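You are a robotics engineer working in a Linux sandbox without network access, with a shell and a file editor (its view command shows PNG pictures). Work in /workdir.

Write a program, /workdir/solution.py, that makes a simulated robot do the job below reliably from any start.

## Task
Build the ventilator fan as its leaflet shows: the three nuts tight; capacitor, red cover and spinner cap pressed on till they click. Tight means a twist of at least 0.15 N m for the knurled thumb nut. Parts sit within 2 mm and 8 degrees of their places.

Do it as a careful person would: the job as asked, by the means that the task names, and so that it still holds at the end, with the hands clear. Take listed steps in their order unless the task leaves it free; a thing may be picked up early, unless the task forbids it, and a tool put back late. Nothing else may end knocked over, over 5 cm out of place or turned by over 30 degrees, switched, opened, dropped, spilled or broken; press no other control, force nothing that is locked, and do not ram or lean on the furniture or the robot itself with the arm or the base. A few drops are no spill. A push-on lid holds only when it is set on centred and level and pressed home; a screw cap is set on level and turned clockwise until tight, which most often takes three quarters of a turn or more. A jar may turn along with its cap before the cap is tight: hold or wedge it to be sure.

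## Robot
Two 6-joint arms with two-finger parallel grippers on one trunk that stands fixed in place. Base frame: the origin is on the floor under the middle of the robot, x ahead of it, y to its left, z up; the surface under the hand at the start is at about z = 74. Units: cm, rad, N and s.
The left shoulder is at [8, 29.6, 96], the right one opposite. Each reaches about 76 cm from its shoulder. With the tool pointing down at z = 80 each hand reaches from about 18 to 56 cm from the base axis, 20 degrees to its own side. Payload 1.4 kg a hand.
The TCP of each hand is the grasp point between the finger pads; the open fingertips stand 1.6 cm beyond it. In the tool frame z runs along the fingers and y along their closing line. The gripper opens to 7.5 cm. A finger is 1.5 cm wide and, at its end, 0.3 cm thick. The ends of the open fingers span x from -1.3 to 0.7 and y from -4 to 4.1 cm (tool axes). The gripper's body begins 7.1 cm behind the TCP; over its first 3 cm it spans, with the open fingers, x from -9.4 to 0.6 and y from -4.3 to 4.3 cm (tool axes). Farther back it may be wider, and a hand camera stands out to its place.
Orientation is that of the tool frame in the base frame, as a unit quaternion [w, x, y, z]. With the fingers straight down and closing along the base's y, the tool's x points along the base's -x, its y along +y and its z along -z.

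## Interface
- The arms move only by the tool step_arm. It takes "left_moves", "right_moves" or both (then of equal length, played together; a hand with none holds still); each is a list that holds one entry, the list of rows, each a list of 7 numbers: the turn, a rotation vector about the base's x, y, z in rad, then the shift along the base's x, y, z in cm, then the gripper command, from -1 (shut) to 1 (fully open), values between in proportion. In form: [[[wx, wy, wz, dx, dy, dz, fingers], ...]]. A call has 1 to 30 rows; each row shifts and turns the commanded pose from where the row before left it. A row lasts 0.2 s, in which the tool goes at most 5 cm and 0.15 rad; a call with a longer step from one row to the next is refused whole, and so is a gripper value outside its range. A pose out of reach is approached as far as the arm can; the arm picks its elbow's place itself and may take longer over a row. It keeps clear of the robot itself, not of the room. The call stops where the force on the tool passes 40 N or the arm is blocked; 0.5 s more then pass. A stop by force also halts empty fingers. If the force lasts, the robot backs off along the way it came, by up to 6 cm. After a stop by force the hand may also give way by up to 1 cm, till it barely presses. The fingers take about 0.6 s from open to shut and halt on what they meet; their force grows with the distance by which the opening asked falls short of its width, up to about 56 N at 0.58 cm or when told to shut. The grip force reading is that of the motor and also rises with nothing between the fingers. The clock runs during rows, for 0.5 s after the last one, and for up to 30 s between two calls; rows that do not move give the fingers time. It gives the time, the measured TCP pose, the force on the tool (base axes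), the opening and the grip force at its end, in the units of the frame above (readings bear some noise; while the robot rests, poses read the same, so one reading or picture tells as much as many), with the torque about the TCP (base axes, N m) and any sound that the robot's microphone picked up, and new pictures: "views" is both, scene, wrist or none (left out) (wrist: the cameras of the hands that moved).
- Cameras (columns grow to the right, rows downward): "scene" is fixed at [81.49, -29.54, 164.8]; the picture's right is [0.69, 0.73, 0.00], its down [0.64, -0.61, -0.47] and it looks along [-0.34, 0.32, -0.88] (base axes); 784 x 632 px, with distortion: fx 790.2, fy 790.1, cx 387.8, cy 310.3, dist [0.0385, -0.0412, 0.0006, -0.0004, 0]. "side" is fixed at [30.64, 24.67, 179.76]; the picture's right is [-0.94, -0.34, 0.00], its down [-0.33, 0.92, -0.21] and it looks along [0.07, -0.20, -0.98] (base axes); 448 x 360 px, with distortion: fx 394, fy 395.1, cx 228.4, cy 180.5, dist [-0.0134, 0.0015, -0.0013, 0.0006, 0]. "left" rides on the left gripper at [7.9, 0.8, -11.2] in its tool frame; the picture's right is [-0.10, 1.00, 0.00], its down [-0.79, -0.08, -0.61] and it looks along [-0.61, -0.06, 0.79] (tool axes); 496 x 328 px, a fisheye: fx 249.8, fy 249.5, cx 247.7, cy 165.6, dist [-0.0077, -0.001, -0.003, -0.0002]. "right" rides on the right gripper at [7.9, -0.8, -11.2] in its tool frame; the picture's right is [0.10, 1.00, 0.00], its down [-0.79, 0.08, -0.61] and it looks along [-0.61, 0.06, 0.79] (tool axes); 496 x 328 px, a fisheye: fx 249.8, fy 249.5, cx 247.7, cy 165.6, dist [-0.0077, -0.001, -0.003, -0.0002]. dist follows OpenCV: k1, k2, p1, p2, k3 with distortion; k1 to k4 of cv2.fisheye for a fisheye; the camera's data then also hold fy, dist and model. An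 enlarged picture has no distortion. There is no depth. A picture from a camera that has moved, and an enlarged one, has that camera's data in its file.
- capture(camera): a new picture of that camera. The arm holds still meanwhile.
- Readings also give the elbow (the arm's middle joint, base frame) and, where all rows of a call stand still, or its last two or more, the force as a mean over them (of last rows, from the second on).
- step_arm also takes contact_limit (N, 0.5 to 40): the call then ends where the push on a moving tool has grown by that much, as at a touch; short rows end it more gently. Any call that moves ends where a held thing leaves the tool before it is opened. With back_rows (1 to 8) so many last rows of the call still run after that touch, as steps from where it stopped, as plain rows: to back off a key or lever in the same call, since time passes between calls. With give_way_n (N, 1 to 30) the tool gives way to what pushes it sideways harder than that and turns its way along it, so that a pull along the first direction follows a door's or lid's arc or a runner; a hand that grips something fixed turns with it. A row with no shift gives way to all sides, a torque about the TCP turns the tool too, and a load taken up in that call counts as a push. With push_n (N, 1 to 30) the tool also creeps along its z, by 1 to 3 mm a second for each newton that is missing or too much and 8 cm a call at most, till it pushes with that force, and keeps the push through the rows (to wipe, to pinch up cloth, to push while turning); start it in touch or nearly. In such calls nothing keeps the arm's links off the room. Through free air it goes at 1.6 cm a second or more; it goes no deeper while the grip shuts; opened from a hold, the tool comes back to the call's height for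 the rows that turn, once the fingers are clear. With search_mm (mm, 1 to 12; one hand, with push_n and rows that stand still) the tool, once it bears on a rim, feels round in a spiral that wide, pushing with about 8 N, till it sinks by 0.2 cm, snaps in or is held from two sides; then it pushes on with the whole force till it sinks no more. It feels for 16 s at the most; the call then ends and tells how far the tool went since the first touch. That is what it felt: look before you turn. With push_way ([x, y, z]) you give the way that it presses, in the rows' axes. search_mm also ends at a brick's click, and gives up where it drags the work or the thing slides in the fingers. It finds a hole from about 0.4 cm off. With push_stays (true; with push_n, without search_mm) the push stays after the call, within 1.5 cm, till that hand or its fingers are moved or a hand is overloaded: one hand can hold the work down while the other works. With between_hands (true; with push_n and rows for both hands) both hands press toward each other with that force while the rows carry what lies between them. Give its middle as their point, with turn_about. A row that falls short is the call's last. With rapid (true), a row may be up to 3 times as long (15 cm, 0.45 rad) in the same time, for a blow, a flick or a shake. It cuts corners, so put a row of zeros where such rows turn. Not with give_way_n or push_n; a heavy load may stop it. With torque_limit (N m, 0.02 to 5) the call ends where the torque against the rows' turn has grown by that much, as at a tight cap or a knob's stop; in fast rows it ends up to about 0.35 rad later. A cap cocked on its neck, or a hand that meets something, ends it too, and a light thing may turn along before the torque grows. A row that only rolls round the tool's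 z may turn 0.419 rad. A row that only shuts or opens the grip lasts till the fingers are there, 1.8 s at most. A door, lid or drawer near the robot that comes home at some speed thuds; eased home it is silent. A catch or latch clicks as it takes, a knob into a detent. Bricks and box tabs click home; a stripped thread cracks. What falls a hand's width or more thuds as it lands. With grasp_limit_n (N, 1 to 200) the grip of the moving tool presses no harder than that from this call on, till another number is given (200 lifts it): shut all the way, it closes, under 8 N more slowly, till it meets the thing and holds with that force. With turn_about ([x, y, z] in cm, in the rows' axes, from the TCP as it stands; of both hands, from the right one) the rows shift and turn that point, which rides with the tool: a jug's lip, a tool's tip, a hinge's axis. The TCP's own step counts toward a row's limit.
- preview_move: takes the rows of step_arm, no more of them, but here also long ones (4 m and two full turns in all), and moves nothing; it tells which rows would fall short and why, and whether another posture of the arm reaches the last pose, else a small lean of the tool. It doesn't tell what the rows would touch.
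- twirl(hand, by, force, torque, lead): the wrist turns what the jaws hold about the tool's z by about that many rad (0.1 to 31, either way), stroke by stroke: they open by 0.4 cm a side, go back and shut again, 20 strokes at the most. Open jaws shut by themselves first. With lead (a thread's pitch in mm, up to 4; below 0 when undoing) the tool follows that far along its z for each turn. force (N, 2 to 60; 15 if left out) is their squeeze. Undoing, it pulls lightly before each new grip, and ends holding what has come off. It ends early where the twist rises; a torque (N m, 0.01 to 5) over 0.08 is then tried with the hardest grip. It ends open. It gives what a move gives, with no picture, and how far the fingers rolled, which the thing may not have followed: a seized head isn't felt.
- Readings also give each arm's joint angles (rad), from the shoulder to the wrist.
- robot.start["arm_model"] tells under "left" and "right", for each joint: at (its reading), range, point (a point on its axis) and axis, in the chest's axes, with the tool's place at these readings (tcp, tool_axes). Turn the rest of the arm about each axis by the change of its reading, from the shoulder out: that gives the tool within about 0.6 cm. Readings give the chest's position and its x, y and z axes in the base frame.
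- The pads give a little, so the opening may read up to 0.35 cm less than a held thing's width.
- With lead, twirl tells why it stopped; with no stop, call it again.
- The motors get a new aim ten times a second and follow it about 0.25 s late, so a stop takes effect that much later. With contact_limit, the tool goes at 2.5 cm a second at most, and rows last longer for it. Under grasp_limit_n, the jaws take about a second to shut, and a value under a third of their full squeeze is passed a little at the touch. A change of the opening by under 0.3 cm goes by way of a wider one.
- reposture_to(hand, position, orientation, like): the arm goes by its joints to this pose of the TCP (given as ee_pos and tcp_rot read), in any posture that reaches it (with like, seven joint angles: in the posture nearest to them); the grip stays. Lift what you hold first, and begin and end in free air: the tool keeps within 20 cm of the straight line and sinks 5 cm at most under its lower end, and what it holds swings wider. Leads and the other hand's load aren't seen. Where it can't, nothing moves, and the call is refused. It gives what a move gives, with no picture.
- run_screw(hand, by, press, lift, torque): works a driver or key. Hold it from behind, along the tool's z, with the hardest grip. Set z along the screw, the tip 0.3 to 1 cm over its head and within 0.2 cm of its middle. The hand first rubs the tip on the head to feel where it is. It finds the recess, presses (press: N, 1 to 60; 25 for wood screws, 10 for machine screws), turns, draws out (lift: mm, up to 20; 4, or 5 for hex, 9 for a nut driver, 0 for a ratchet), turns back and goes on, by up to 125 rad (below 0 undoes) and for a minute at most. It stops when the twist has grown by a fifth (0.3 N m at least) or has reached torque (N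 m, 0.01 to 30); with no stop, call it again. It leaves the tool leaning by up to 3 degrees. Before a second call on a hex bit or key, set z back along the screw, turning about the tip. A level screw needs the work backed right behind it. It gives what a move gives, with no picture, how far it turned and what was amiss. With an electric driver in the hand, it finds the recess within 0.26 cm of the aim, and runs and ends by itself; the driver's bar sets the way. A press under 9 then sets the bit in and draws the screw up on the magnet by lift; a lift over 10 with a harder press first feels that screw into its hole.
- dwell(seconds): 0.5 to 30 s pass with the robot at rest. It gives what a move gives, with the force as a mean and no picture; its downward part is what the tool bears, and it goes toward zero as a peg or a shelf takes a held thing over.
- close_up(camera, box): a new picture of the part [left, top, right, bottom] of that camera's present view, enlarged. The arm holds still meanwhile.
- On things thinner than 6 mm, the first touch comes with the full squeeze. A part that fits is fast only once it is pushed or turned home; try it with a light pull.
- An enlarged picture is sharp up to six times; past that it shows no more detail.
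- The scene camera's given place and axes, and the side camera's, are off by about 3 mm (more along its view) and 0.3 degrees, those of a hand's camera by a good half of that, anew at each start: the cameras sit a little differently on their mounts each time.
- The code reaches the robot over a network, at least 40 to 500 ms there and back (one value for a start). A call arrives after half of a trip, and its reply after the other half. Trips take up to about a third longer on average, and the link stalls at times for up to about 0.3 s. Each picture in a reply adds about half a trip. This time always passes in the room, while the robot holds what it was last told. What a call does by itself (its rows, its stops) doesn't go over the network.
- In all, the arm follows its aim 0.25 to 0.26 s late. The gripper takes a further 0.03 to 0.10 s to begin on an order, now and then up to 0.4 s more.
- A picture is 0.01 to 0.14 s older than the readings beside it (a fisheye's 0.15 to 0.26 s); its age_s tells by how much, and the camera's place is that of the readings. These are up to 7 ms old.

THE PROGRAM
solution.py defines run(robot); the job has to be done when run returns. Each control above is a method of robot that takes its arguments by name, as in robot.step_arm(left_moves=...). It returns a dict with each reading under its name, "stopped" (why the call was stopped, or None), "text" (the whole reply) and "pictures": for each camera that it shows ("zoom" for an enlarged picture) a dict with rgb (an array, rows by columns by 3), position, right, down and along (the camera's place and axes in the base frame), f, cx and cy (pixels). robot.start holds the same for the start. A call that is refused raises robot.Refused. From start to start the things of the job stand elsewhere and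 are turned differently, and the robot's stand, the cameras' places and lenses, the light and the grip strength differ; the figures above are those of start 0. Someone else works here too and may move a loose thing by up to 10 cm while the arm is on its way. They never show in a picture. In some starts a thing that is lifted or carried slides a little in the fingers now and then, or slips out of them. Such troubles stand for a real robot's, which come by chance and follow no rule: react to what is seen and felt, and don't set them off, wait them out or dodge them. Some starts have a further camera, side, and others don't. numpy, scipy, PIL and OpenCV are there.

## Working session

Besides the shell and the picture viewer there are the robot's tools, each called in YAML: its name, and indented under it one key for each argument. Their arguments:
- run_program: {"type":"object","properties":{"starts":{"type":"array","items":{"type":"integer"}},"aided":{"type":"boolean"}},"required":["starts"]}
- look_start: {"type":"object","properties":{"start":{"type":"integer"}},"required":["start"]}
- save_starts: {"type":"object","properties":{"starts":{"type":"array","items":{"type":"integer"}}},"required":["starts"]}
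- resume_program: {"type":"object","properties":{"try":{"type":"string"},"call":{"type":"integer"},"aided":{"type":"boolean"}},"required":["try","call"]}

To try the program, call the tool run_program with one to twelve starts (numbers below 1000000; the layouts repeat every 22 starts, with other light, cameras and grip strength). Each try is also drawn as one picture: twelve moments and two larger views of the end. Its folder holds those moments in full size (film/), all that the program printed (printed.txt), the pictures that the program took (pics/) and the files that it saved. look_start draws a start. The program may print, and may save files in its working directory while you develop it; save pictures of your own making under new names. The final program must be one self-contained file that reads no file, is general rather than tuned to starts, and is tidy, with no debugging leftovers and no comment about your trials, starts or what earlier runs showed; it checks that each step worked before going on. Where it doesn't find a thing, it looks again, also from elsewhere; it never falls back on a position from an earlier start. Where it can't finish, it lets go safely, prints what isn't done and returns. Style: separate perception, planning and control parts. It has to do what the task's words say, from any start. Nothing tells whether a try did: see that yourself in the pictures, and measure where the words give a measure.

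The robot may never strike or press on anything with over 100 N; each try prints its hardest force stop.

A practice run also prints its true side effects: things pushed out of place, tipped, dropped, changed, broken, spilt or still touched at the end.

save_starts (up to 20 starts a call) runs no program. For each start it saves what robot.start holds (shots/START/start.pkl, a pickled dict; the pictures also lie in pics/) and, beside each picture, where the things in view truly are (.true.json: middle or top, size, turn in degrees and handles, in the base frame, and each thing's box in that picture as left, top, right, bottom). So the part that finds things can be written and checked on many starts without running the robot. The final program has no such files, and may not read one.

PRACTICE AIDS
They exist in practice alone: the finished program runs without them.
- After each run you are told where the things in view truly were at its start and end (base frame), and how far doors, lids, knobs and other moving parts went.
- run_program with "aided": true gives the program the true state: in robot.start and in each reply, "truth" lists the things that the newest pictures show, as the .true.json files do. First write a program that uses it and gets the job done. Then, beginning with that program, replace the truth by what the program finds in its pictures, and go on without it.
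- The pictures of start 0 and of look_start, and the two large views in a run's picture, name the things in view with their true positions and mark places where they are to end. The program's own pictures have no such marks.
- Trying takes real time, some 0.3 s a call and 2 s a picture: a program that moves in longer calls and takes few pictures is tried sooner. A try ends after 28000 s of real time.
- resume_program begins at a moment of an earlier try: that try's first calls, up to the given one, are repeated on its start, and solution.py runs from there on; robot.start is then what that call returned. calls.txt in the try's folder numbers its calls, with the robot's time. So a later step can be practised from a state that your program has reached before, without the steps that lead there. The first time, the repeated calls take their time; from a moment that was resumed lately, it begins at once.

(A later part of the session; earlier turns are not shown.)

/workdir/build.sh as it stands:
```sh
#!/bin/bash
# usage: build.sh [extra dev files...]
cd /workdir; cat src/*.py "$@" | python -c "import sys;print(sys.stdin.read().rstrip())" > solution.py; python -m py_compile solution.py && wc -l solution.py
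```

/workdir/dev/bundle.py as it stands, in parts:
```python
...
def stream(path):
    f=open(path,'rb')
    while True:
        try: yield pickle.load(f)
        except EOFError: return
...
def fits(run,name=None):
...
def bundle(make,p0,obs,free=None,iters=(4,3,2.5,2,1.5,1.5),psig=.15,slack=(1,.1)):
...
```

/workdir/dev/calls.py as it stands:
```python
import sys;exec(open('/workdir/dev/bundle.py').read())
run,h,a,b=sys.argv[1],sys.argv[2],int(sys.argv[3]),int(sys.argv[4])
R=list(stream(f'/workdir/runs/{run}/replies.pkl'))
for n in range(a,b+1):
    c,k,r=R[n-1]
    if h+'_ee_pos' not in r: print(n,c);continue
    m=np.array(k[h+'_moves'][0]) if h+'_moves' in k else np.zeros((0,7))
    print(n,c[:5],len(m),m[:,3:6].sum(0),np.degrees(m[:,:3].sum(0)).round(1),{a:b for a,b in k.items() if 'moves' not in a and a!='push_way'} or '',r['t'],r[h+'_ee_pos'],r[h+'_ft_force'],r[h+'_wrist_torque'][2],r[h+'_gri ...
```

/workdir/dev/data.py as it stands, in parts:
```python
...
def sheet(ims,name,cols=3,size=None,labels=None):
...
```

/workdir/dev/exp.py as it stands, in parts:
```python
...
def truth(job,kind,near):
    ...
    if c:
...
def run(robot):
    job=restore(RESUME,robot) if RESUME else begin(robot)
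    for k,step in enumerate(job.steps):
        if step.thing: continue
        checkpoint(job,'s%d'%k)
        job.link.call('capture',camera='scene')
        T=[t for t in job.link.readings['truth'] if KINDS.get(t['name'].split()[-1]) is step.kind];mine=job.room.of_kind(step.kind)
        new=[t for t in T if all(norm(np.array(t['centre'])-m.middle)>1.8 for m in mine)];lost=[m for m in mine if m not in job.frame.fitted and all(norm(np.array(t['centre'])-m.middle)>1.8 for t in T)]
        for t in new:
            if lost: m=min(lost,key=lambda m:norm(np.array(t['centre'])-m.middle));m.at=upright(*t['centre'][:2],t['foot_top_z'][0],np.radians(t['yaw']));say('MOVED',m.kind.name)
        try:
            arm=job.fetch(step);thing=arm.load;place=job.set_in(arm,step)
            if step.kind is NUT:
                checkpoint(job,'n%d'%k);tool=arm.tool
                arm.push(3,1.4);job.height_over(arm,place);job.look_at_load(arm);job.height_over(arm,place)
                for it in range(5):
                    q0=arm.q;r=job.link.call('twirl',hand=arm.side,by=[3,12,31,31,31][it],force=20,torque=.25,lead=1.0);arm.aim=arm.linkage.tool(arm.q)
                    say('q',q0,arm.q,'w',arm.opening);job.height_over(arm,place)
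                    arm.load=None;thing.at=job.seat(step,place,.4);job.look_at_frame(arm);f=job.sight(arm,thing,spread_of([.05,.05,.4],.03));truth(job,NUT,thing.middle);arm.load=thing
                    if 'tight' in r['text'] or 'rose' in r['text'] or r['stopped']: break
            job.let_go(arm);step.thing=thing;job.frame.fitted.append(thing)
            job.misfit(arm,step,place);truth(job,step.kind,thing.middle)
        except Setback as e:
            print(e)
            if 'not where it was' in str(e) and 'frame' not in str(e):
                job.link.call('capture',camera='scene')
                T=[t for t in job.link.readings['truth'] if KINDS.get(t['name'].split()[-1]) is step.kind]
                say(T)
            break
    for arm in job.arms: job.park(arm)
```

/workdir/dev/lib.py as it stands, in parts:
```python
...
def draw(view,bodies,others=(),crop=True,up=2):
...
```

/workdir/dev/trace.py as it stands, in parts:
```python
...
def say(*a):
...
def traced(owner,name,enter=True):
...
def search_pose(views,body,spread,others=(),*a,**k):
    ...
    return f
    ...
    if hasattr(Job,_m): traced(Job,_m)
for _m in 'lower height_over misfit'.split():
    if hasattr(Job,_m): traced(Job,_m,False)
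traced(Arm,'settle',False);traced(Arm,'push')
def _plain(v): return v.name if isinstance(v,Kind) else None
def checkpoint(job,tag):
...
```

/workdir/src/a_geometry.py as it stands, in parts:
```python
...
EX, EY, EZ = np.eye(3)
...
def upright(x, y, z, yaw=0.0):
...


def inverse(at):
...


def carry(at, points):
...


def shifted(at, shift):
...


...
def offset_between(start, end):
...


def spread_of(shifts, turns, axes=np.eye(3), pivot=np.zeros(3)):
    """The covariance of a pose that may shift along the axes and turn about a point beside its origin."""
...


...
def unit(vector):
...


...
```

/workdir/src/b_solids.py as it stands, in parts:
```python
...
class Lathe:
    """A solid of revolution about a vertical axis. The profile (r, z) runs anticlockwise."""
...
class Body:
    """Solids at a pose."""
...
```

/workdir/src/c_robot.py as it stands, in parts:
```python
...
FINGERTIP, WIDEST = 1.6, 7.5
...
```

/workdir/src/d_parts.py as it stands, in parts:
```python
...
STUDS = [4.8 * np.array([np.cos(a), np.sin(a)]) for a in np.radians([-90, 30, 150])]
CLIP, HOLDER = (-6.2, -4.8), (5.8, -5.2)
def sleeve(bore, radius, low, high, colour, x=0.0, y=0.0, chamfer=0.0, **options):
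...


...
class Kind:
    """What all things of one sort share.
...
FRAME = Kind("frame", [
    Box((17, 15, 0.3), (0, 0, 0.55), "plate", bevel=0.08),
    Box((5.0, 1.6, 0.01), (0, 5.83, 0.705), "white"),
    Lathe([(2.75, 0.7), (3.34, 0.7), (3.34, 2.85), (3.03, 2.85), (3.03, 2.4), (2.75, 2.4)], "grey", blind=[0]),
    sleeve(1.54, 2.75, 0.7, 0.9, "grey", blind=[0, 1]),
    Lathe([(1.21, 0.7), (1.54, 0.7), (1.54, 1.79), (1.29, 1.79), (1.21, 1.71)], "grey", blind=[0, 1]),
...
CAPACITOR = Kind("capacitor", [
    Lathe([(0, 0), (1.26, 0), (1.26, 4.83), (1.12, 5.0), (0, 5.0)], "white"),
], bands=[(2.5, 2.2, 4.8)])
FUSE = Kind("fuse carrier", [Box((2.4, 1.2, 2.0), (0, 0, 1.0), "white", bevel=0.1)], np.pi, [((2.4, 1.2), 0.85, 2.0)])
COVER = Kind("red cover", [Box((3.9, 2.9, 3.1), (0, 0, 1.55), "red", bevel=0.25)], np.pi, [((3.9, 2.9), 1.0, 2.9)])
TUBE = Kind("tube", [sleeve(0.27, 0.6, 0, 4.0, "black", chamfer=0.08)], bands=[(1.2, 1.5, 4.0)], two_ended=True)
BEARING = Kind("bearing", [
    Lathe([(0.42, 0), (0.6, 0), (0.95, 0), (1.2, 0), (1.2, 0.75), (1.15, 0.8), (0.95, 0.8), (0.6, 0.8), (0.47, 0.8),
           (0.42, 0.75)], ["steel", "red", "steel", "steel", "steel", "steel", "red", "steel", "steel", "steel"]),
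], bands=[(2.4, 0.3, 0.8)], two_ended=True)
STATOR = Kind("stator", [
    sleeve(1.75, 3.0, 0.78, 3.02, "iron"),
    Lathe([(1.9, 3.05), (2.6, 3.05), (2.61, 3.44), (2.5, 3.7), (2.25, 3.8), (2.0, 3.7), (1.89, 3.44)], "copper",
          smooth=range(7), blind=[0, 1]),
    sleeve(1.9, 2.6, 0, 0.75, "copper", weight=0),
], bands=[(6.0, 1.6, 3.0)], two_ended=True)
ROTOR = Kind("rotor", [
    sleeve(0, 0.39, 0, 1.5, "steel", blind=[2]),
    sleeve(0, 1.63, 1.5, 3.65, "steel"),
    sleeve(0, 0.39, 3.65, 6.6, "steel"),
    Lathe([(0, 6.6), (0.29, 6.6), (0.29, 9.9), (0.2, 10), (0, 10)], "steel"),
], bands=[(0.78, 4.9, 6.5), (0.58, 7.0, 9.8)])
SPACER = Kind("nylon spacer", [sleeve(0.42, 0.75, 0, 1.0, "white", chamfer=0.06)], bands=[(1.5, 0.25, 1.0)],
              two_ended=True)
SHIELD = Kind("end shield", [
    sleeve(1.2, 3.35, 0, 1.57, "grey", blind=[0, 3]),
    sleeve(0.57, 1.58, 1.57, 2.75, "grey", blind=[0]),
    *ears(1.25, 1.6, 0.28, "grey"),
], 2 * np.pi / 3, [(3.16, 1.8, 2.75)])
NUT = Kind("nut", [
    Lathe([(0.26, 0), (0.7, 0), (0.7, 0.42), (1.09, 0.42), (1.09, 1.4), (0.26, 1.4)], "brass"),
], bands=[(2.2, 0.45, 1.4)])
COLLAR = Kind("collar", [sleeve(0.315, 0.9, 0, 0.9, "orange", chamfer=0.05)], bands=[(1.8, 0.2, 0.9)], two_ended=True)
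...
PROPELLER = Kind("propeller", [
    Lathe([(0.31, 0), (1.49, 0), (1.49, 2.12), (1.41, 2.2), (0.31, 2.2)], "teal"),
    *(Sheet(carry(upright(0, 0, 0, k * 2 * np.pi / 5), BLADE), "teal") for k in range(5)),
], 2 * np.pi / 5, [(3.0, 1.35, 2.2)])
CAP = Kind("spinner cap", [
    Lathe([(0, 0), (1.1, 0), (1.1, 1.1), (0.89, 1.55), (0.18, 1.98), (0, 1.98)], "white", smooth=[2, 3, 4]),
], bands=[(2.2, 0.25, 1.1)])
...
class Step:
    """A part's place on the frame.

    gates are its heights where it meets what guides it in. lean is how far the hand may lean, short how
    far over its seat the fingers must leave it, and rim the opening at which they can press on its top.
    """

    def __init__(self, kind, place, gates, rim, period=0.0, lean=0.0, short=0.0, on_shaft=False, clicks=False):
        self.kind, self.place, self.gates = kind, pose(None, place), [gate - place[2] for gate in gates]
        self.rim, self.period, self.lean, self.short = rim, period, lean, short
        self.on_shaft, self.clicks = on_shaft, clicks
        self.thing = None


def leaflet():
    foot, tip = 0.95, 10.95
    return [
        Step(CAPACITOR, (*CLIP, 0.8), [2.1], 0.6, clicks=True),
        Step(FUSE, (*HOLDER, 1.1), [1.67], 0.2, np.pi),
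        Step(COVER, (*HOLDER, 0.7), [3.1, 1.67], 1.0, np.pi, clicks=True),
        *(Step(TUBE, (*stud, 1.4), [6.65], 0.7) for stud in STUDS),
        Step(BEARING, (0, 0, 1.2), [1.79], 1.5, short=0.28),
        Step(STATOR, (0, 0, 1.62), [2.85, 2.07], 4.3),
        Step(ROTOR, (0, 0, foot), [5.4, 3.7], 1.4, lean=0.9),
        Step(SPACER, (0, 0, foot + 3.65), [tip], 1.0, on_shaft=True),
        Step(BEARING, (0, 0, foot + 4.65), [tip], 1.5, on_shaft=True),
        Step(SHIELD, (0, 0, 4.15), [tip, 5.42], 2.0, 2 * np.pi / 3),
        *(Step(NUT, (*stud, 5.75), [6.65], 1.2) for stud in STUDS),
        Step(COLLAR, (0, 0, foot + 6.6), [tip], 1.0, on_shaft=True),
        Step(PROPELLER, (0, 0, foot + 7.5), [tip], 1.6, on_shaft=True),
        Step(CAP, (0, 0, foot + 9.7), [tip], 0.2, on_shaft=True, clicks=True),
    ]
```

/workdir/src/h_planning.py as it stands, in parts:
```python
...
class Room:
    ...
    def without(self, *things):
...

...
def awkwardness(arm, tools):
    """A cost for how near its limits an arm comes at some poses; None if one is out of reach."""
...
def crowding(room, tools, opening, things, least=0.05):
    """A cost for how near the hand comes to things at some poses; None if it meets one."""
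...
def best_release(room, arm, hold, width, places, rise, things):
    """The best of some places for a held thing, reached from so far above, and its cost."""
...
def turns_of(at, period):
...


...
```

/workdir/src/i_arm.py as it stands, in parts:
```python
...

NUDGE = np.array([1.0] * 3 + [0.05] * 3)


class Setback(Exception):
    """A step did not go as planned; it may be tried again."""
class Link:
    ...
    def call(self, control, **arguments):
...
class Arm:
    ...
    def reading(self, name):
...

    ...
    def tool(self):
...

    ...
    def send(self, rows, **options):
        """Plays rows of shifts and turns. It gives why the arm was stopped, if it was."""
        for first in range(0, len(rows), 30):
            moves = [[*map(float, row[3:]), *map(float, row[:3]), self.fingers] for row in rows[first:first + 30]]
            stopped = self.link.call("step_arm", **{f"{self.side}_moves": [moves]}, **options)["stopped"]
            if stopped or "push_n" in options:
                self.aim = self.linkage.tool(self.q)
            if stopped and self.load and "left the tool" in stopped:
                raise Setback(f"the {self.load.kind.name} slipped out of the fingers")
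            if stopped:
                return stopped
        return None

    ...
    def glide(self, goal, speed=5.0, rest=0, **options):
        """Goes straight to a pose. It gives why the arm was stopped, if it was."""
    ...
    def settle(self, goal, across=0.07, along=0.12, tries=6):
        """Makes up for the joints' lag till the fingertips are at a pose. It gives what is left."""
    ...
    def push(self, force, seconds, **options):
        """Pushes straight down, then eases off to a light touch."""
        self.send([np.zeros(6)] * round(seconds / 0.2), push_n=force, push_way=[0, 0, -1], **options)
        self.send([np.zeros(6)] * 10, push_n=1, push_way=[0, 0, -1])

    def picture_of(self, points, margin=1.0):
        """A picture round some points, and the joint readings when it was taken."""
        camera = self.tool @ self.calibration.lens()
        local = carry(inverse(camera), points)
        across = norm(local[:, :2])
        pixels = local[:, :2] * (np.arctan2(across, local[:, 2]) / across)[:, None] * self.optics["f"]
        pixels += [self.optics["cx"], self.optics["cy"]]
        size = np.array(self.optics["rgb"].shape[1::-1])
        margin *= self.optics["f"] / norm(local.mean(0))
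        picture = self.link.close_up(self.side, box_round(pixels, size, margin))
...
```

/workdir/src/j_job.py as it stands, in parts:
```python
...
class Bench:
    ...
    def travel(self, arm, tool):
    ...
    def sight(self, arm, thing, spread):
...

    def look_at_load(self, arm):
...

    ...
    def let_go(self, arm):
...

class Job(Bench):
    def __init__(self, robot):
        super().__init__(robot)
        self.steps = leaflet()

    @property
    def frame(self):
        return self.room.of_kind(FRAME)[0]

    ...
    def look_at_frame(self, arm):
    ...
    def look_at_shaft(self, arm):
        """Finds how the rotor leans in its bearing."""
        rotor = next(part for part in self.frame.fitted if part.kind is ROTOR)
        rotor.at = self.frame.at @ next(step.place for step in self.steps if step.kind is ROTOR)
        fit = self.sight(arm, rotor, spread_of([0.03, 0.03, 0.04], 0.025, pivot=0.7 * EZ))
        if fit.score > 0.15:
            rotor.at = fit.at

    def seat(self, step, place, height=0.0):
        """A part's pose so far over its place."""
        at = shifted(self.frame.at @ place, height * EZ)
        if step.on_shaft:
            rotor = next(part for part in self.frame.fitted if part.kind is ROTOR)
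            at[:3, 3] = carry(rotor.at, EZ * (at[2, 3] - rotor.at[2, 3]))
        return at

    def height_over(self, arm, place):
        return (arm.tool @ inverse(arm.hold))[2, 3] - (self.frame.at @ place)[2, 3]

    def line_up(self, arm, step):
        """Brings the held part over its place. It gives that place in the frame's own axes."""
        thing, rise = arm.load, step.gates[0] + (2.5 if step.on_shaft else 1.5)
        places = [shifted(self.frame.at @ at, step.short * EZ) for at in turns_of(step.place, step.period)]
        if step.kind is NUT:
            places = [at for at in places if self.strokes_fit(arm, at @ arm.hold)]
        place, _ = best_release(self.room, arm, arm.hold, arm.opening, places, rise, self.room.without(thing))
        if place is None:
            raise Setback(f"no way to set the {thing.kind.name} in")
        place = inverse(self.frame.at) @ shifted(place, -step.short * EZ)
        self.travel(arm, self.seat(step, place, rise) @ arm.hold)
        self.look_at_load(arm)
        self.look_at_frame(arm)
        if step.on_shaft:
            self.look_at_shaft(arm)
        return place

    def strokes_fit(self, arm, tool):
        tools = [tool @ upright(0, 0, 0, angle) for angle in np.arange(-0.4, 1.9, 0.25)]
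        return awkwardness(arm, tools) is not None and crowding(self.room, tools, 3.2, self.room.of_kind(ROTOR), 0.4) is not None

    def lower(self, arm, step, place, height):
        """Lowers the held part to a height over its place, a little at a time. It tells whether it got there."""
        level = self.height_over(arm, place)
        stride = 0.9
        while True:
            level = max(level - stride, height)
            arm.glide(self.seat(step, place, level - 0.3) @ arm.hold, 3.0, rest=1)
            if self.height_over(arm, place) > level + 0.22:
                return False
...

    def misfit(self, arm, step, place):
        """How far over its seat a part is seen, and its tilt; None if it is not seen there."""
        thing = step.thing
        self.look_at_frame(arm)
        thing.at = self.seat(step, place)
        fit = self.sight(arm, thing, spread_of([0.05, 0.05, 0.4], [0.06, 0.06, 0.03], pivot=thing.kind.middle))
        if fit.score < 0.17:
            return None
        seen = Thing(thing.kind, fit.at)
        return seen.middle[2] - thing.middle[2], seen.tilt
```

```bash
cd /workdir; export OPENBLAS_NUM_THREADS=1; python dev/calls.py 009_start0 left 41 56; python dev/calls.py 009_start0 left 176 197;  python dev/calls.py 009_start0 left 218 227; python - <<'E'
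import pickle
exec(open('/workdir/dev/bundle.py').read())
R=list(stream('/workdir/runs/009_start0/replies.pkl'))
for n in (95,96,97): print(R[n-1][2]['text'][:900]);print()
E
```

```text
41 step_ 18 [-4.64 35.39  1.48] [ 1.6  4.9 60.3]  70.7 [32.41, 34.23, 82.92] [0.2, 1.0, 1.4] -0.01 4.13 
42 close_up
43 step_ 2 [ 0.32 -0.23 -0.79] [ 0.1 -0.1 -0. ]  72.2 [32.56, 34.04, 82.09] [-0.3, 0.5, 0.9] -0.03 4.13 
44 step_ 1 [ 0.02 -0.01 -0.41] [-0.2  0.1  0. ]  73.1 [32.69, 34.04, 81.67] [-1.2, -0.2, 1.4] -0.04 4.13 
45 step_ 4 [-0.02 -0.   -3.1 ] [-0.  0.  0.]  74.8 [32.54, 34.08, 78.65] [-5.0, -1.3, 1.5] 0.13 4.13 
46 step_ 2 [-0.  -0.  -0.6] [-0.  0.  0.]  75.9 [32.66, 34.02, 78.04] [-0.6, 0.9, 1.5] 0.01 4.13 
47 step_ 1 [-0.09 -0.02 -0.19] [-0.2  0.1  0.1]  76.8 [32.54, 34.02, 77.92] [-0.3, -0.1, 2.4] 0.0 4.13 
48 step_ 1 [-0.  -0.  -0.1] [-0.2  0.1  0.1]  77.9 [32.58, 34.03, 77.8] [2.0, -0.6, 2.4] 0.08 4.13 
49 step_ 3 [0. 0. 0.] [0. 0. 0.]  79.4 [32.6, 33.99, 77.77] [0.8, -0.3, 1.5] 0.0 2.34 
50 step_ 3 [0.04 0.01 1.52] [-0.2 -0.3 -0. ]  80.7 [32.3, 33.94, 78.85] [-1.7, -1.4, -2.4] 0.07 2.34 
51 close_up
52 step_ 14 [ -0.91 -28.4    2.63] [  0.    0.5 -49.9]  84.7 [31.64, 5.43, 81.97] [0.4, 0.9, 0.9] -0.03 2.34 
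53 close_up
54 close_up
55 step_ 3 [-0.02  0.03 -1.01] [-0.1  0.  -0.2]  86.8 [31.55, 5.57, 80.84] [0.1, -0.7, 0.8] -0.01 2.34 
56 step_ 1 [-0.07 -0.02 -0.19] [ 0.3  0.1 -0.1]  87.7 [31.44, 5.64, 80.6] [-3.2, 2.7, 0.3] 0.05 2.34 
176 step_ 1 [ 0.03 -0.04 -0.14] [-0.2 -0.1  0.3]  273.7 [36.06, 39.77, 77.11] [-7.0, -3.0, 3.2] -0.1 2.7 
177 step_ 1 [ 0.15 -0.02 -0.  ] [-0.1 -0.4 -0. ]  274.6 [36.25, 39.69, 77.01] [0.9, 0.1, -0.9] 0.07 2.7 
178 step_ 1 [0.02 0.04 0.07] [ 0.1  0.1 -0. ]  275.5 [36.22, 39.67, 77.01] [0.2, -1.7, 0.2] 0.03 2.7 
179 step_ 1 [0.04 0.03 0.07] [ 0.1  0.  -0. ]  276.4 [36.33, 39.75, 77.09] [-1.9, -1.8, 0.7] 0.02 2.7 
180 step_ 3 [0. 0. 0.] [0. 0. 0.]  277.9 [36.37, 39.73, 77.09] [-2.2, -0.4, -0.4] 0.03 1.08 
181 step_ 3 [0.09 0.01 1.49] [-0.  -0.2  0. ]  279.2 [36.33, 39.71, 78.25] [0.2, 0.1, -1.0] -0.01 1.07 
182 close_up
183 step_ 19 [ -4.95 -40.1    7.28] [ -0.7   0.6 -29.3]  284.4 [31.47, -0.41, 86.06] [-1.2, 1.6, 0.3] -0.02 1.07 
184 close_up
185 close_up
186 step_ 3 [ 0.02 -0.27 -1.01] [-0.  -0.   0.2]  286.4 [31.56, -0.67, 85.24] [0.2, 0.5, 1.8] 0.0 1.07 
187 step_ 1 [-0.1  -0.02 -0.48] [0.3 0.2 0.1]  287.4 [31.46, -0.73, 84.63] [-0.1, -0.3, 0.3] -0.01 1.07 
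188 close_up
189 step_ 2 [ 0.01 -0.07 -0.3 ] [-0.1 -0.  -0.1]  288.9 [31.5, -0.77, 84.37] [0.3, 0.0, 0.2] -0.04 1.07 
190 step_ 1 [-0.05  0.03 -0.09] [ 0.1  0.2 -0.1]  289.8 [31.39, -0.73, 84.09] [-0.4, 0.3, 0.5] 0.01 1.07 
191 step_ 4 [ 0.  -0.  -1.3] [ 0.  0. -0.]  291.3 [31.37, -0.71, 83.0] [0.4, 0.8, 0.3] 0.02 1.07 
192 step_ 4 [-0.  -0.  -1.5] [ 0.  0. -0.]  292.8 [31.42, -0.78, 81.53] [0.1, 0.4, 0.7] 0.02 1.07 
193 step_ 4 [-0.  -0.  -1.5] [ 0.  0. -0.]  294.3 [31.42, -0.77, 79.96] [-0.2, -0.6, 0.9] 0.0 1.07 
194 step_ 4 [-0.   -0.   -1.45] [ 0.  0. -0.]  295.8 [31.44, -0.77, 78.66] [-0.5, 0.6, 2.1] 0.04 1.07 
195 step_ 3 [0. 0. 0.] [0. 0. 0.]  297.4 [31.42, -0.77, 78.56] [1.3, -0.5, 0.8] 0.02 2.66 
196 step_ 6 [-0.02 -0.07  4.2 ] [-0.1 -0.1  0.2]  299.3 [31.26, -0.64, 81.86] [0.0, 0.2, -1.4] -0.01 2.66 
197 close_up
218 step_ 2 [ 0.04  0.12 -0.29] [-0.   0.   0.1]  323.0 [38.63, -4.43, 84.37] [10.0, -11.1, 0.6] 0.05 1.07 
219 step_ 1 [-0.04 -0.1  -0.05] [-0.1 -0.1  0. ]  323.9 [38.55, -4.53, 84.24] [2.4, -3.1, 0.2] 0.01 1.07 
220 step_ 1 [ 0.06 -0.01  0.04] [-0.1 -0.1  0.1]  324.8 [38.58, -4.54, 84.3] [4.3, -5.7, -0.2] -0.09 1.07 
221 step_ 3 [ 0.   -0.01 -1.17] [ 0.  0. -0.]  326.2 [38.64, -4.58, 83.83] [5.7, -5.5, 1.8] -0.01 1.07 
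222 step_ 5 [0. 0. 0.] [0. 0. 0.] {'push_n': 6} 327.9 [38.62, -4.64, 82.36] [1.9, -1.3, 0.2] -0.02 1.07 
223 step_ 10 [0. 0. 0.] [0. 0. 0.] {'push_n': 1} 330.6 [38.6, -4.66, 80.88] [0.5, 0.3, 1.2] -0.03 1.07 
224 step_ 4 [ 0.06  0.13 -1.21] [ 0.7  0.4 -0.2]  332.1 [38.63, -4.63, 79.54] [-3.1, 3.1, 0.8] 0.03 1.07 
225 step_ 3 [ 0.   -0.01 -1.15] [ 0.  0. -0.]  333.4 [38.62, -4.66, 78.68] [-1.6, 2.3, 2.1] 0.04 1.07 
226 step_ 3 [0. 0. 0.] [0. 0. 0.]  334.9 [38.65, -4.71, 78.55] [-2.0, -0.6, 0.4] 0.0 2.67 
227 step_ 6 [-0.12  0.03  4.14] [-0.1  0.1 -0. ]  336.8 [38.52, -4.46, 81.7] [0.1, 0.2, -1.3] 0.03 2.67 
t: 172.0
left_ee_pos: [31.46, 5.54, 78.5]
left_tcp_rot: [-0.003, 0.332, 0.943, -0.016]
left_ft_force: [0.3, -0.9, 7.1]
left_mean force: [-0.62, 0.25, 7.2]
left_wrist_torque: [0.04, 0.08, -0.02]
left_gripper_width: 2.34
left_grasp_force: 55.8
left_joint angles: [0.742, 0.677, 0.0, 1.723, 0.735, 1.539, 0.065]
left_elbow: [19.87, 17.51, 116.47]
right_ee_pos: [17.76, -21.73, 104.43]
right_tcp_rot: [0.095, -0.294, 0.951, 0.029]
right_ft_force: [1.1, 0.9, 0.7]
right_mean force: [-0.03, 0.51, 0.0]
right_wrist_torque: [0.02, -0.05, -0.03]
right_gripper_width: 7.49
right_grasp_force: 0.0
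right_joint angles: [0.613, -0.452, 0.0, 1.894, 1.503, 1.574, 0.012]
right_elbow: [-1.73, -35.56, 119.54]
left joints allow a turn about the tool's z of: [2.094, -2.094]
chest position: [-0.01, -0.01, 96.0]
chest axes: [[1.0, 0.0, 0.0001], [0.0, 1.0, 0.0], [-0.0001, 0.0, 1.0]]

t: 174.4
left_ee_pos: [31.39, 5.57, 78.58]
left_tcp_rot: [-0.005, 0.332, 0.943, -0.016]
left_ft_force: [0.4, 1.4, 0.0]
left_mean force: [-0.17, -0.1, 0.29]
left_wrist_torque: [0.01, -0.01, -0.01]
left_gripper_width: 3.94
left_grasp_force: 0.1
left_joint angles: [0.742, 0.675, 0.0, 1.723, 0.74, 1.538, 0.065]
left_elbow: [19.76, 17.38, 116.63]
right_ee_pos: [17.76, -21.73, 104.43]
right_tcp_rot: [0.095, -0.294, 0.951, 0.029]
right_ft_force: [0.2, 0.1, 0.1]
right_mean force: [0.13, 0.4, 0.0]
right_wrist_torque: [0.02, 0.03, 0.0]
right_gripper_width: 7.49
right_grasp_force: 0.1
right_joint angles: [0.613, -0.452, 0.0, 1.894, 1.503, 1.574, 0.012]
right_elbow: [-1.73, -35.56, 119.54]
left joints allow a turn about the tool's z of: [2.094, -2.094]
chest position: [0.0, -0.01, 96.0]
chest axes: [[1.0, 0.0, 0.0], [0.0, 1.0, 0.0], [0.0, 0.0, 1.0]]

t: 176.3
left_ee_pos: [31.48, 5.67, 80.7]
left_tcp_rot: [-0.001, 0.332, 0.943, -0.014]
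left_ft_force: [-1.0, 0.5, -1.1]
left_wrist_torque: [-0.03, -0.01, -0.03]
left_gripper_width: 3.94
left_grasp_force: 0.0
left_joint angles: [0.742, 0.63, 0.0, 1.703, 0.799, 1.543, 0.065]
left_elbow: [18.72, 18.19, 117.43]
right_ee_pos: [17.76, -21.73, 104.43]
right_tcp_rot: [0.095, -0.294, 0.951, 0.029]
right_ft_force: [-0.1, 0.9, -0.2]
right_wrist_torque: [0.01, -0.03, -0.06]
right_gripper_width: 7.49
right_grasp_force: 0.1
right_joint angles: [0.613, -0.452, 0.0, 1.894, 1.503, 1.574, 0.012]
right_elbow: [-1.73, -35.56, 119.54]
left joints allow a turn about the tool's z of: [2.094, -2.094]
chest position: [0.0, -0.01, 96.0]
chest axes: [[1.0, 0.0, 0.0], [0.0, 1.0, 0.0], [0.0, 0.0, 1.0]]
```

```bash
cd /workdir; export OPENBLAS_NUM_THREADS=1; python - <<'E'
import re
s=open('src/d_parts.py').read()
a=s.index('ROTOR = Kind');b=s.index('SPACER = Kind')
s=s[:a]+'''ROTOR = Kind("rotor", [
    sleeve(0, 0.39, 0, 1.46, "steel", blind=[2]),
    sleeve(0, 1.636, 1.46, 3.47, "steel"),
    sleeve(0, 0.39, 3.47, 6.27, "steel"),
    Lathe([(0, 6.27), (0.288, 6.27), (0.288, 9.9), (0.2, 10), (0, 10)], "steel"),
], bands=[(0.78, 4.7, 6.2), (0.58, 6.7, 9.8)])
'''+s[b:]
open('src/d_parts.py','w').write(s)
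E
sed -n '/fetch step:rotor/,$p' runs/009_start0/trace.txt | cut -c1-150 | head -50; cat > /tmp/r.py <<'E'
exec(open('/workdir/dev/bundle.py').read())
ims=[];lab=[]
for run in ('009_start0','009_start22'):
    F=fits(run,'rotor')
    for e in F[:4]:
        f=search_pose([e['view']],Body(ROTOR.solids,e['prior']),e['spread'],e['others'])
        print(run,e['n'],'%.2f -> %.2f'%(e['score'],f.score),offset_between(e['at'],f.at)*[1,1,1,57,57,57],f.at[:3,2]*57,np.sqrt(np.diag(f.spread))[:3]*10)
        ims.append(draw(e['view'],[Body(ROTOR.solids,f.at)],e['others'],crop=False,up=1));lab.append(e['n'])
sheet(ims,'r',4,330,lab)
E
python /tmp/r.py
```

```text
329 456 fetch step:rotor
329 456  take L rotor[67.2 35.  74. ] [0.   0.09 0.17 0.26 0.35 0.44 0.52 0.61 0.7  0.79 0.87] 
332 464   fit rotor s0.35 sh1.00 d [-0.25  0.34 -0.02] [0.3 0.  0. ] chi1
334 467   settle [64.79 35.12 85.26] 0.15 0.30 2 -> [-0.05 -0.02 -0.15  0.    0.01 -0.  ]
338 471   settle [66.62 35.22 82.64] 0.09 0.09 -> [-0.02  0.04 -0.02 -0.   -0.    0.  ]
341 474   fit rotor s0.36 sh0.90 d [-0.02  0.    0.02] [-0.1 -0.   0. ] chi0
341 474 set_in L step:rotor
341 474  line_up L step:rotor
343 480   fit rotor s0.34 sh0.90 d [-0.08  0.09  0.  ] [0.5 0.5 0. ] chi0
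344 480   fit frame s0.42 sh0.25 d [ 0.13 -0.15  0.02] [-0.   0.   0.4] chi1
348 484  settle [36.06  0.01 88.59] 0.10 0.20 3 -> [0.03 0.08 0.07 0.   0.   0.  ]
349 484  fit frame s0.41 sh0.28 d [ 0.03 -0.09 -0.  ] [-0.   0.   0.4] chi0
351 487  settle [36.09 -0.07 88.29] 0.06 0.12 -> [ 0.04 -0.03  0.07 -0.   -0.   -0.  ]
351 487  work_in L step:rotor [0.   0.   0.95] 3.35
351 487    height_over L [0.   0.   0.95] -> 4.58
352 488    height_over L [0.   0.   0.95] -> 3.59
353 490    height_over L [0.   0.   0.95] -> 3.26
353 490   lower L step:rotor [0.   0.   0.95] 3.35 -> True
357 493  settle [36.09 -0.07 86.89] 0.10 0.20 3 -> [-0.11  0.01 -0.06  0.    0.   -0.  ]
358 493  fit frame s0.39 sh0.32 d [0.04 0.02 0.01] [-0.  -0.   0.2] chi0
365 500  settle [36.13 -0.04 86.6 ] 0.06 0.12 -> [-0.06  0.   -0.15  0.    0.   -0.  ]
365 500  work_in L step:rotor [0.   0.   0.95] 0.00
365 500    height_over L [0.   0.   0.95] -> 3.10
366 502    height_over L [0.   0.   0.95] -> 3.09
366 502   lower L step:rotor [0.   0.   0.95] 0.00 -> False
366 502   push 6 1.00
368 506   height_over L [0.   0.   0.95] -> 3.07
368 506    height_over L [0.   0.   0.95] -> 3.07
369 508    height_over L [0.   0.   0.95] -> 3.02
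369 508   lower L step:rotor [0.   0.   0.95] 0.00 -> False
369 508   push 6 1.00
371 512   height_over L [0.   0.   0.95] -> 3.08
371 512    height_over L [0.   0.   0.95] -> 3.08
372 514    height_over L [0.   0.   0.95] -> 3.02
372 514   lower L step:rotor [0.   0.   0.95] 0.00 -> False
372 514   push 6 1.00
373 530    !! step_arm None the left tool went since the first touch: [-0.06, -0.09, -0.03]
374 533   height_over L [0.   0.   0.95] -> 3.11
374 533    height_over L [0.   0.   0.95] -> 3.11
375 534    height_over L [0.   0.   0.95] -> 3.05
375 534   lower L step:rotor [0.   0.   0.95] 0.00 -> False
375 534   push 6 1.00
376 551    !! step_arm None the left tool went since the first touch: [-0.04, -0.04, 0.0]
377 554   height_over L [0.   0.   0.95] -> 3.05
378 555  line_up L step:rotor
380 557   fit rotor s0.37 sh0.91 d [ 0.02 -0.02 -0.08] [-0.3 -0.3 -0. ] chi0
381 557   fit frame s0.40 sh0.35 d [ 0.07  0.09 -0.02] [-0.  0.  0.] chi0
385 562  settle [36.25  0.08 88.67] 0.10 0.20 3 -> [ 0.14 -0.21  0.33 -0.01 -0.01  0.  ]
386 562  fit frame s0.39 sh0.29 d [ 0.02 -0.03 -0.01] [-0.  0.  0.] chi0
388 564  settle [36.27  0.06 88.36] 0.06 0.12 -> [ 0.01 -0.03 -0.08 -0.    0.    0.  ]
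009_start0 332 0.35 -> 0.43 [ 0.04  0.    0.    0.01 -0.02 -0.  ] [-0.02 -0.26 57.  ] [0.77 0.21 0.77]
009_start0 341 0.36 -> 0.44 [-0.01  0.    0.06  0.02  0.13 -0.  ] [ 2.11  0.31 56.96] [0.5  0.2  0.45]
009_start0 343 0.34 -> 0.44 [ 0.04 -0.04  0.   -0.26 -0.28 -0.  ] [-0.02  0.03 57.  ] [0.35 0.36 0.38]
009_start0 380 0.37 -> 0.48 [ 0.16 -0.2   0.02 -1.44 -1.19 -0.02] [ 1.84 -2.85 56.9 ] [0.39 0.46 0.56]
009_start22 347 0.29 -> 0.36 [ 0.03  0.    0.01  0.   -0.02 -0.  ] [-0.01 -0.19 57.  ] [0.82 0.25 0.85]
009_start22 354 0.29 -> 0.41 [ 0.14  0.   -0.05  0.06 -1.17 -0.01] [ 0.8  -0.03 56.99] [0.65 0.2  0.56]
009_start22 356 0.30 -> 0.41 [ 0.11 -0.11 -0.05 -0.89 -0.9  -0.  ] [-0.51  0.41 57.  ] [0.53 0.54 0.6 ]
009_start22 396 0.32 -> 0.41 [ 0.04 -0.06  0.   -0.47 -0.36  0.01] [ 1.77 -1.47 56.95] [0.38 0.47 0.45]
```

View /workdir/v/r.jpg

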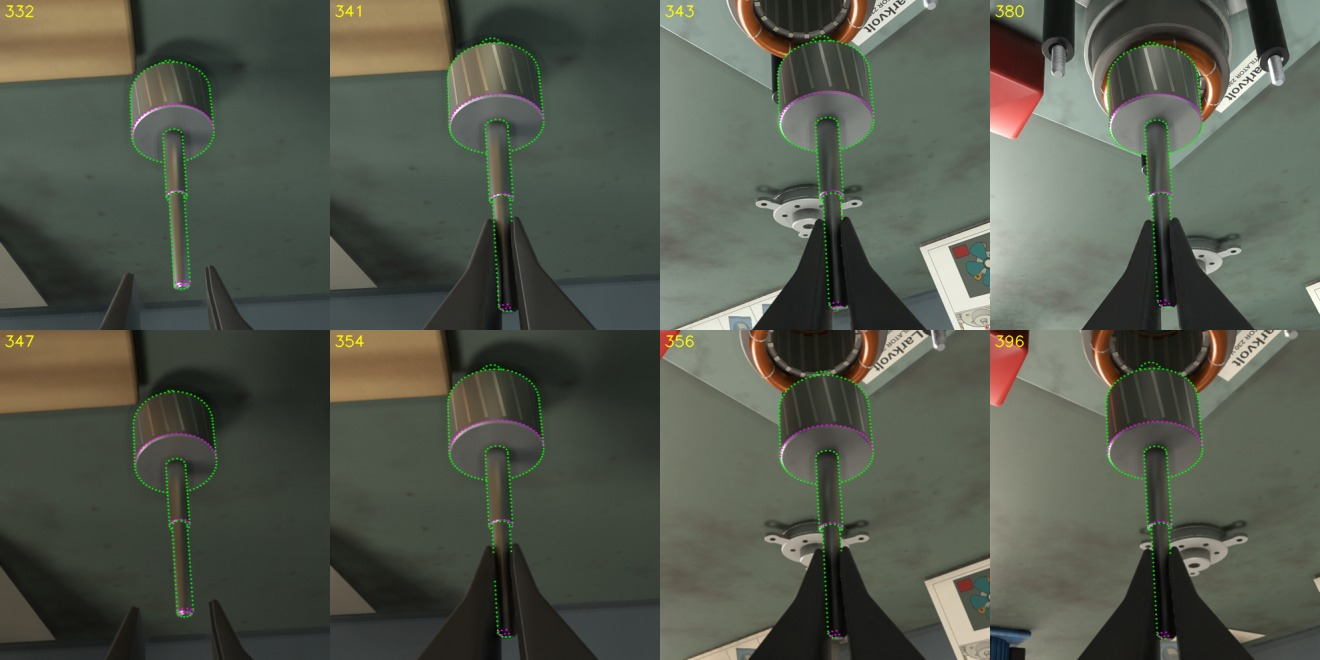

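```bash
cd /workdir; export OPENBLAS_NUM_THREADS=1; python - <<'E'
s=open('src/d_parts.py').read()
a=s.index('def leaflet')
s=s[:a]+'''def leaflet():
    foot, shoulder, tip = 0.95, 7.22, 10.95
    return [
        Step(CAPACITOR, (*CLIP, 0.8), [2.1], 0.6, clicks=True),
        Step(FUSE, (*HOLDER, 1.1), [1.67], 0.2, np.pi),
        Step(COVER, (*HOLDER, 0.7), [3.1, 1.67], 1.0, np.pi, clicks=True),
        *(Step(TUBE, (*stud, 1.4), [6.7], 0.7, short=0.5) for stud in STUDS),
        Step(BEARING, (0, 0, 1.2), [1.79], 1.5, short=0.5),
        Step(STATOR, (0, 0, 1.62), [2.85, 2.07], 4.3),
        Step(ROTOR, (0, 0, foot), [3.98, 2.0], 1.4, lean=0.9),
        Step(SPACER, (0, 0, foot + 3.47), [tip, shoulder], 1.0, short=1.0, on_shaft=True),
        Step(BEARING, (0, 0, foot + 4.47), [tip, shoulder], 1.5, short=0.5, on_shaft=True),
        Step(SHIELD, (0, 0, 4.15), [tip - 1.2, 5.45], 2.0, 2 * np.pi / 3, on_shaft=True),
        *(Step(NUT, (*stud, 5.75), [6.7], 1.2) for stud in STUDS),
        Step(COLLAR, (0, 0, shoulder), [tip], 1.0, short=0.5, on_shaft=True),
        Step(PROPELLER, (0, 0, shoulder + 0.9), [tip], 1.6, on_shaft=True),
        Step(CAP, (0, 0, shoulder + 3.1), [tip], 0.2, on_shaft=True, clicks=True),
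    ]


'''
s=s.replace("short how\n    far over its seat the fingers must leave it,","short how\n    far over its seat the fingers may leave it,")
open('src/d_parts.py','w').write(s)

s=open('src/i_arm.py').read()
s=s.replace('''            if stopped or "push_n" in options:
                self.aim''','''            if stopped:
                self.aim''')
s=s.replace('''        self.send([np.zeros(6)] * 10, push_n=1, push_way=[0, 0, -1])
''','''        self.send([np.zeros(6)] * 10, push_n=1, push_way=[0, 0, -1])
        self.aim[2, 3] = self.reading("ee_pos")[2] - np.clip(self.reading("mean force")[2] / STIFFNESS, 0, 1.5)

    def wiggle(self, force):
        """Bears down for a moment while the aim circles, too little to slide but enough to free a jam."""
        depth = self.aim[2, 3] - self.reading("ee_pos")[2] + force / STIFFNESS
        angles = np.arange(15) * np.pi / 3
        swell = np.minimum(np.minimum(np.arange(15), np.arange(15)[::-1]) / 2, 1)
        path = np.stack([0.4 * np.cos(angles), 0.4 * np.sin(angles), -depth + 0 * angles], 1) * swell[:, None]
        self.send([np.r_[step, 0, 0, 0] for step in np.diff(path, axis=0)])
''')
s=s.replace("NUDGE = np.array([1.0] * 3 + [0.05] * 3)\n","NUDGE = np.array([1.0] * 3 + [0.05] * 3)\nSTIFFNESS = 5.5\n")
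open('src/i_arm.py','w').write(s)

s=open('src/j_job.py').read()
a=s.index('    def seat(');b=s.index('    def misfit(')
s=s[:a]+'''    def seat(self, step, place, height=0.0):
        """A part's pose so far over its place; near the shaft's tip it follows the shaft's lean."""
        at = shifted(self.frame.at @ place, height * EZ)
        if step.on_shaft:
            tip = carry(self.rotor.at, ROTOR.height * EZ)
            at = shifted(at, (tip - self.frame.at[:3, 3]) * [1, 1, 0] * np.clip((at[2, 3] - tip[2]) / 3 + 1.3, 0, 1))
        return at

    @property
    def rotor(self):
        return next(part for part in self.frame.fitted if part.kind is ROTOR)

    def height_over(self, arm, place):
        return (arm.tool @ inverse(arm.hold))[2, 3] - (self.frame.at @ place)[2, 3]

    def choose_place(self, arm, step):
        """How the held part is best turned in its place, and how far over its seat the fingers must leave it."""
        places = [self.frame.at @ at for at in turns_of(step.place, step.period)]
        if step.kind is NUT:
            places = [at for at in places if self.strokes_fit(arm, at @ arm.hold)]
        for short in np.arange(0, step.short + 0.01, 0.125):
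            place, _ = best_release(self.room, arm, arm.hold, arm.opening, [shifted(at, short * EZ) for at in places],
                                    step.gates[0] + 2, self.room.without(arm.load))
            if place is not None:
                return inverse(self.frame.at) @ shifted(place, -short * EZ), short
        raise Setback(f"no way to set the {step.kind.name} in")

    def strokes_fit(self, arm, tool):
        tools = [tool @ upright(0, 0, 0, angle) for angle in np.arange(-0.4, 1.9, 0.25)]
        return awkwardness(arm, tools) is not None and crowding(self.room, tools, 3.2, [self.rotor], 0.4) is not None

    def line_up(self, arm, step, place, gate, aside):
        """Holds the part just over a gate, and so far aside of where the pictures put it."""
        self.look_at_load(arm)
        self.look_at_frame(arm)
        if step.on_shaft and gate == step.gates[0]:
            self.look_at_shaft(arm)
        arm.settle(shifted(self.seat(step, place, gate + 0.3), aside) @ arm.hold, 0.07, 0.15, 5)

    def lower(self, arm, step, place, height, aside):
        """Lowers the held part to a height over its place, a little at a time. It tells whether it got there."""
        level, stride = self.height_over(arm, place), 1.0
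        while level > height:
            level, stride = max(level - stride, height), 2.0
            arm.glide(shifted(self.seat(step, place, level - 0.3), aside) @ arm.hold, 3.0, rest=1)
            for force in (6, 9, None):
                before = self.height_over(arm, place)
                if before < level + 0.22:
                    break
                if force is None:
                    return False
                arm.wiggle(force)
        return True

    def press_in(self, arm, step, place, aside):
        """Presses the held part in from its last gate. It tells whether it clicked."""
        snaps, gate = self.link.snaps, step.gates[-1]
        self.lower(arm, step, place, max(gate - 0.45, 0), aside)
        for force in (14, 22, 30):
            if self.link.snaps > snaps or self.height_over(arm, place) > gate - 0.15 and force > 14:
                break
            arm.push(force, 2.4)
        return self.link.snaps > snaps or self.height_over(arm, place) < 0.1

    def set_in(self, arm, step):
        """Lowers the held part into its place; where it lands on a rim, it tries again a little aside."""
        place, short = self.choose_place(arm, step)
        self.travel(arm, self.seat(step, place, step.gates[0] + 1.6) @ arm.hold)
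        ahead, aside = unit((self.frame.at @ place @ arm.hold)[:3, 1] * [1, 1, 0]), np.zeros(3)
        for gate, height in zip(step.gates, [gate + 0.7 for gate in step.gates[1:]] + [short]):
            middle = aside
            for peck, (along, across) in enumerate(PECKS):
                aside = middle + along * np.cross(ahead, EZ) + across * ahead
                if peck:
                    arm.glide(shifted(self.seat(step, place, gate + 1.7), aside) @ arm.hold)
                if peck or gate == step.gates[0]:
                    arm.glide(shifted(self.seat(step, place, gate + 0.9), aside) @ arm.hold, rest=1)
                    self.line_up(arm, step, place, gate, aside)
                else:
                    arm.settle(shifted(self.seat(step, place, gate + 0.3), aside) @ arm.hold, 0.07, 0.2, 2)
                if step.kind is NUT:
                    return place
                if (self.press_in(arm, step, place, aside) if step.clicks and gate == step.gates[-1]
                        else self.lower(arm, step, place, height, aside)):
                    break
            else:
                arm.glide(self.seat(step, place, step.gates[0] + 2.5) @ arm.hold)
                raise Setback(f"the {step.kind.name} does not go in")
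        return place

'''+s[b:]
s=s.replace('''        rotor = next(part for part in self.frame.fitted if part.kind is ROTOR)
        rotor.at = self.frame.at''','''        rotor = self.rotor
        rotor.at = self.frame.at''')
s=s.replace('''class Job(Bench):''','''PECKS = [(0, 0), (0, 0), (0.18, 0), (-0.18, 0), (0, 0.16), (0, -0.16), (0.34, 0), (-0.34, 0),
         (0.2, 0.18), (-0.2, -0.18), (0.2, -0.18), (-0.2, 0.18)]


class Job(Bench):''')
s=s.replace("spread_of([0.05, 0.05, 0.4], [0.06, 0.06, 0.03]","spread_of([0.08, 0.08, 0.4], [0.06, 0.06, 0.03]")
s=s.replace('''    def misfit(self, arm, step, place):''','''    def misfit(self, arm, step, place):''')
open('src/j_job.py','w').write(s)

s=open('dev/exp.py').read()
s=s.replace("        if step.thing: continue\n","        if step.thing or k<3: continue\n")
a=s.index("            if step.kind is NUT:");b=s.index("            job.let_go(arm);step.thing")
s=s[:a]+'''            if step.kind is NUT:
                checkpoint(job,'n%d'%k);tool=arm.tool
                job.lower(arm,step,place,step.gates[0]-.25,np.zeros(3));job.look_at_load(arm);job.height_over(arm,place)
                arm.load=None;thing.at=job.seat(step,place,.9);hz=arm.hold[2,3]
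                for it in range(6):
                    q0=arm.q;t0=arm.tool;r=job.link.call('twirl',hand=arm.side,by=[3,12,20,31,31,31][it],force=20,torque=.25,lead=0.8);arm.aim=arm.linkage.tool(arm.q)
                    say('q',q0,arm.q,'w',arm.opening,'moved',offset_between(t0,arm.tool),'F',arm.reading('ft_force'));job.height_over(arm,place)
                    job.look_at_frame(arm);f=job.sight(arm,thing,spread_of([.05,.05,.4],.03));truth(job,NUT,thing.middle);truth(job,FRAME,0)
                    if f.score>.17: thing.at=f.at
                    h=thing.at[2,3]-job.seat(step,place)[2,3];say('nut height',h)
                    if h<.12 and it>0 and 'twist' in r['text'] or r['stopped']: break
                    if h>1.4 or h<-.5 or f.score<.17: break
                    arm.fingers=2*3.0/WIDEST-1
                    arm.glide(job.seat(step,place,h+.5)@arm.hold);arm.settle(job.seat(step,place,h)@arm.hold,.08,.1,4)
                arm.load=thing
'''+s[b:]
s=s.replace("job.misfit(arm,step,place);truth(job,step.kind,thing.middle)","m=job.misfit(arm,step,place);truth(job,step.kind,thing.middle)")
s=s.replace('''                say(T)
            break''','''                say(T)
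            if k<12: break
            if job.arms[0].load or job.arms[1].load: break''')
open('dev/exp.py','w').write(s)
s=open('dev/trace.py').read()
s=s.replace("for _m in 'lower height_over misfit'.split():","for _m in 'lower height_over misfit press_in choose_place'.split():").replace("traced(Arm,'push')","traced(Arm,'push');traced(Arm,'wiggle')")
open('dev/trace.py','w').write(s)
E
./build.sh dev/trace.py dev/exp.py; grep -n "mean force" -r dev/*.py src/*.py | head
```

```text
1686 solution.py
src/i_arm.py:128:        self.aim[2, 3] = self.reading("ee_pos")[2] - np.clip(self.reading("mean force")[2] / STIFFNESS, 0, 1.5)
```

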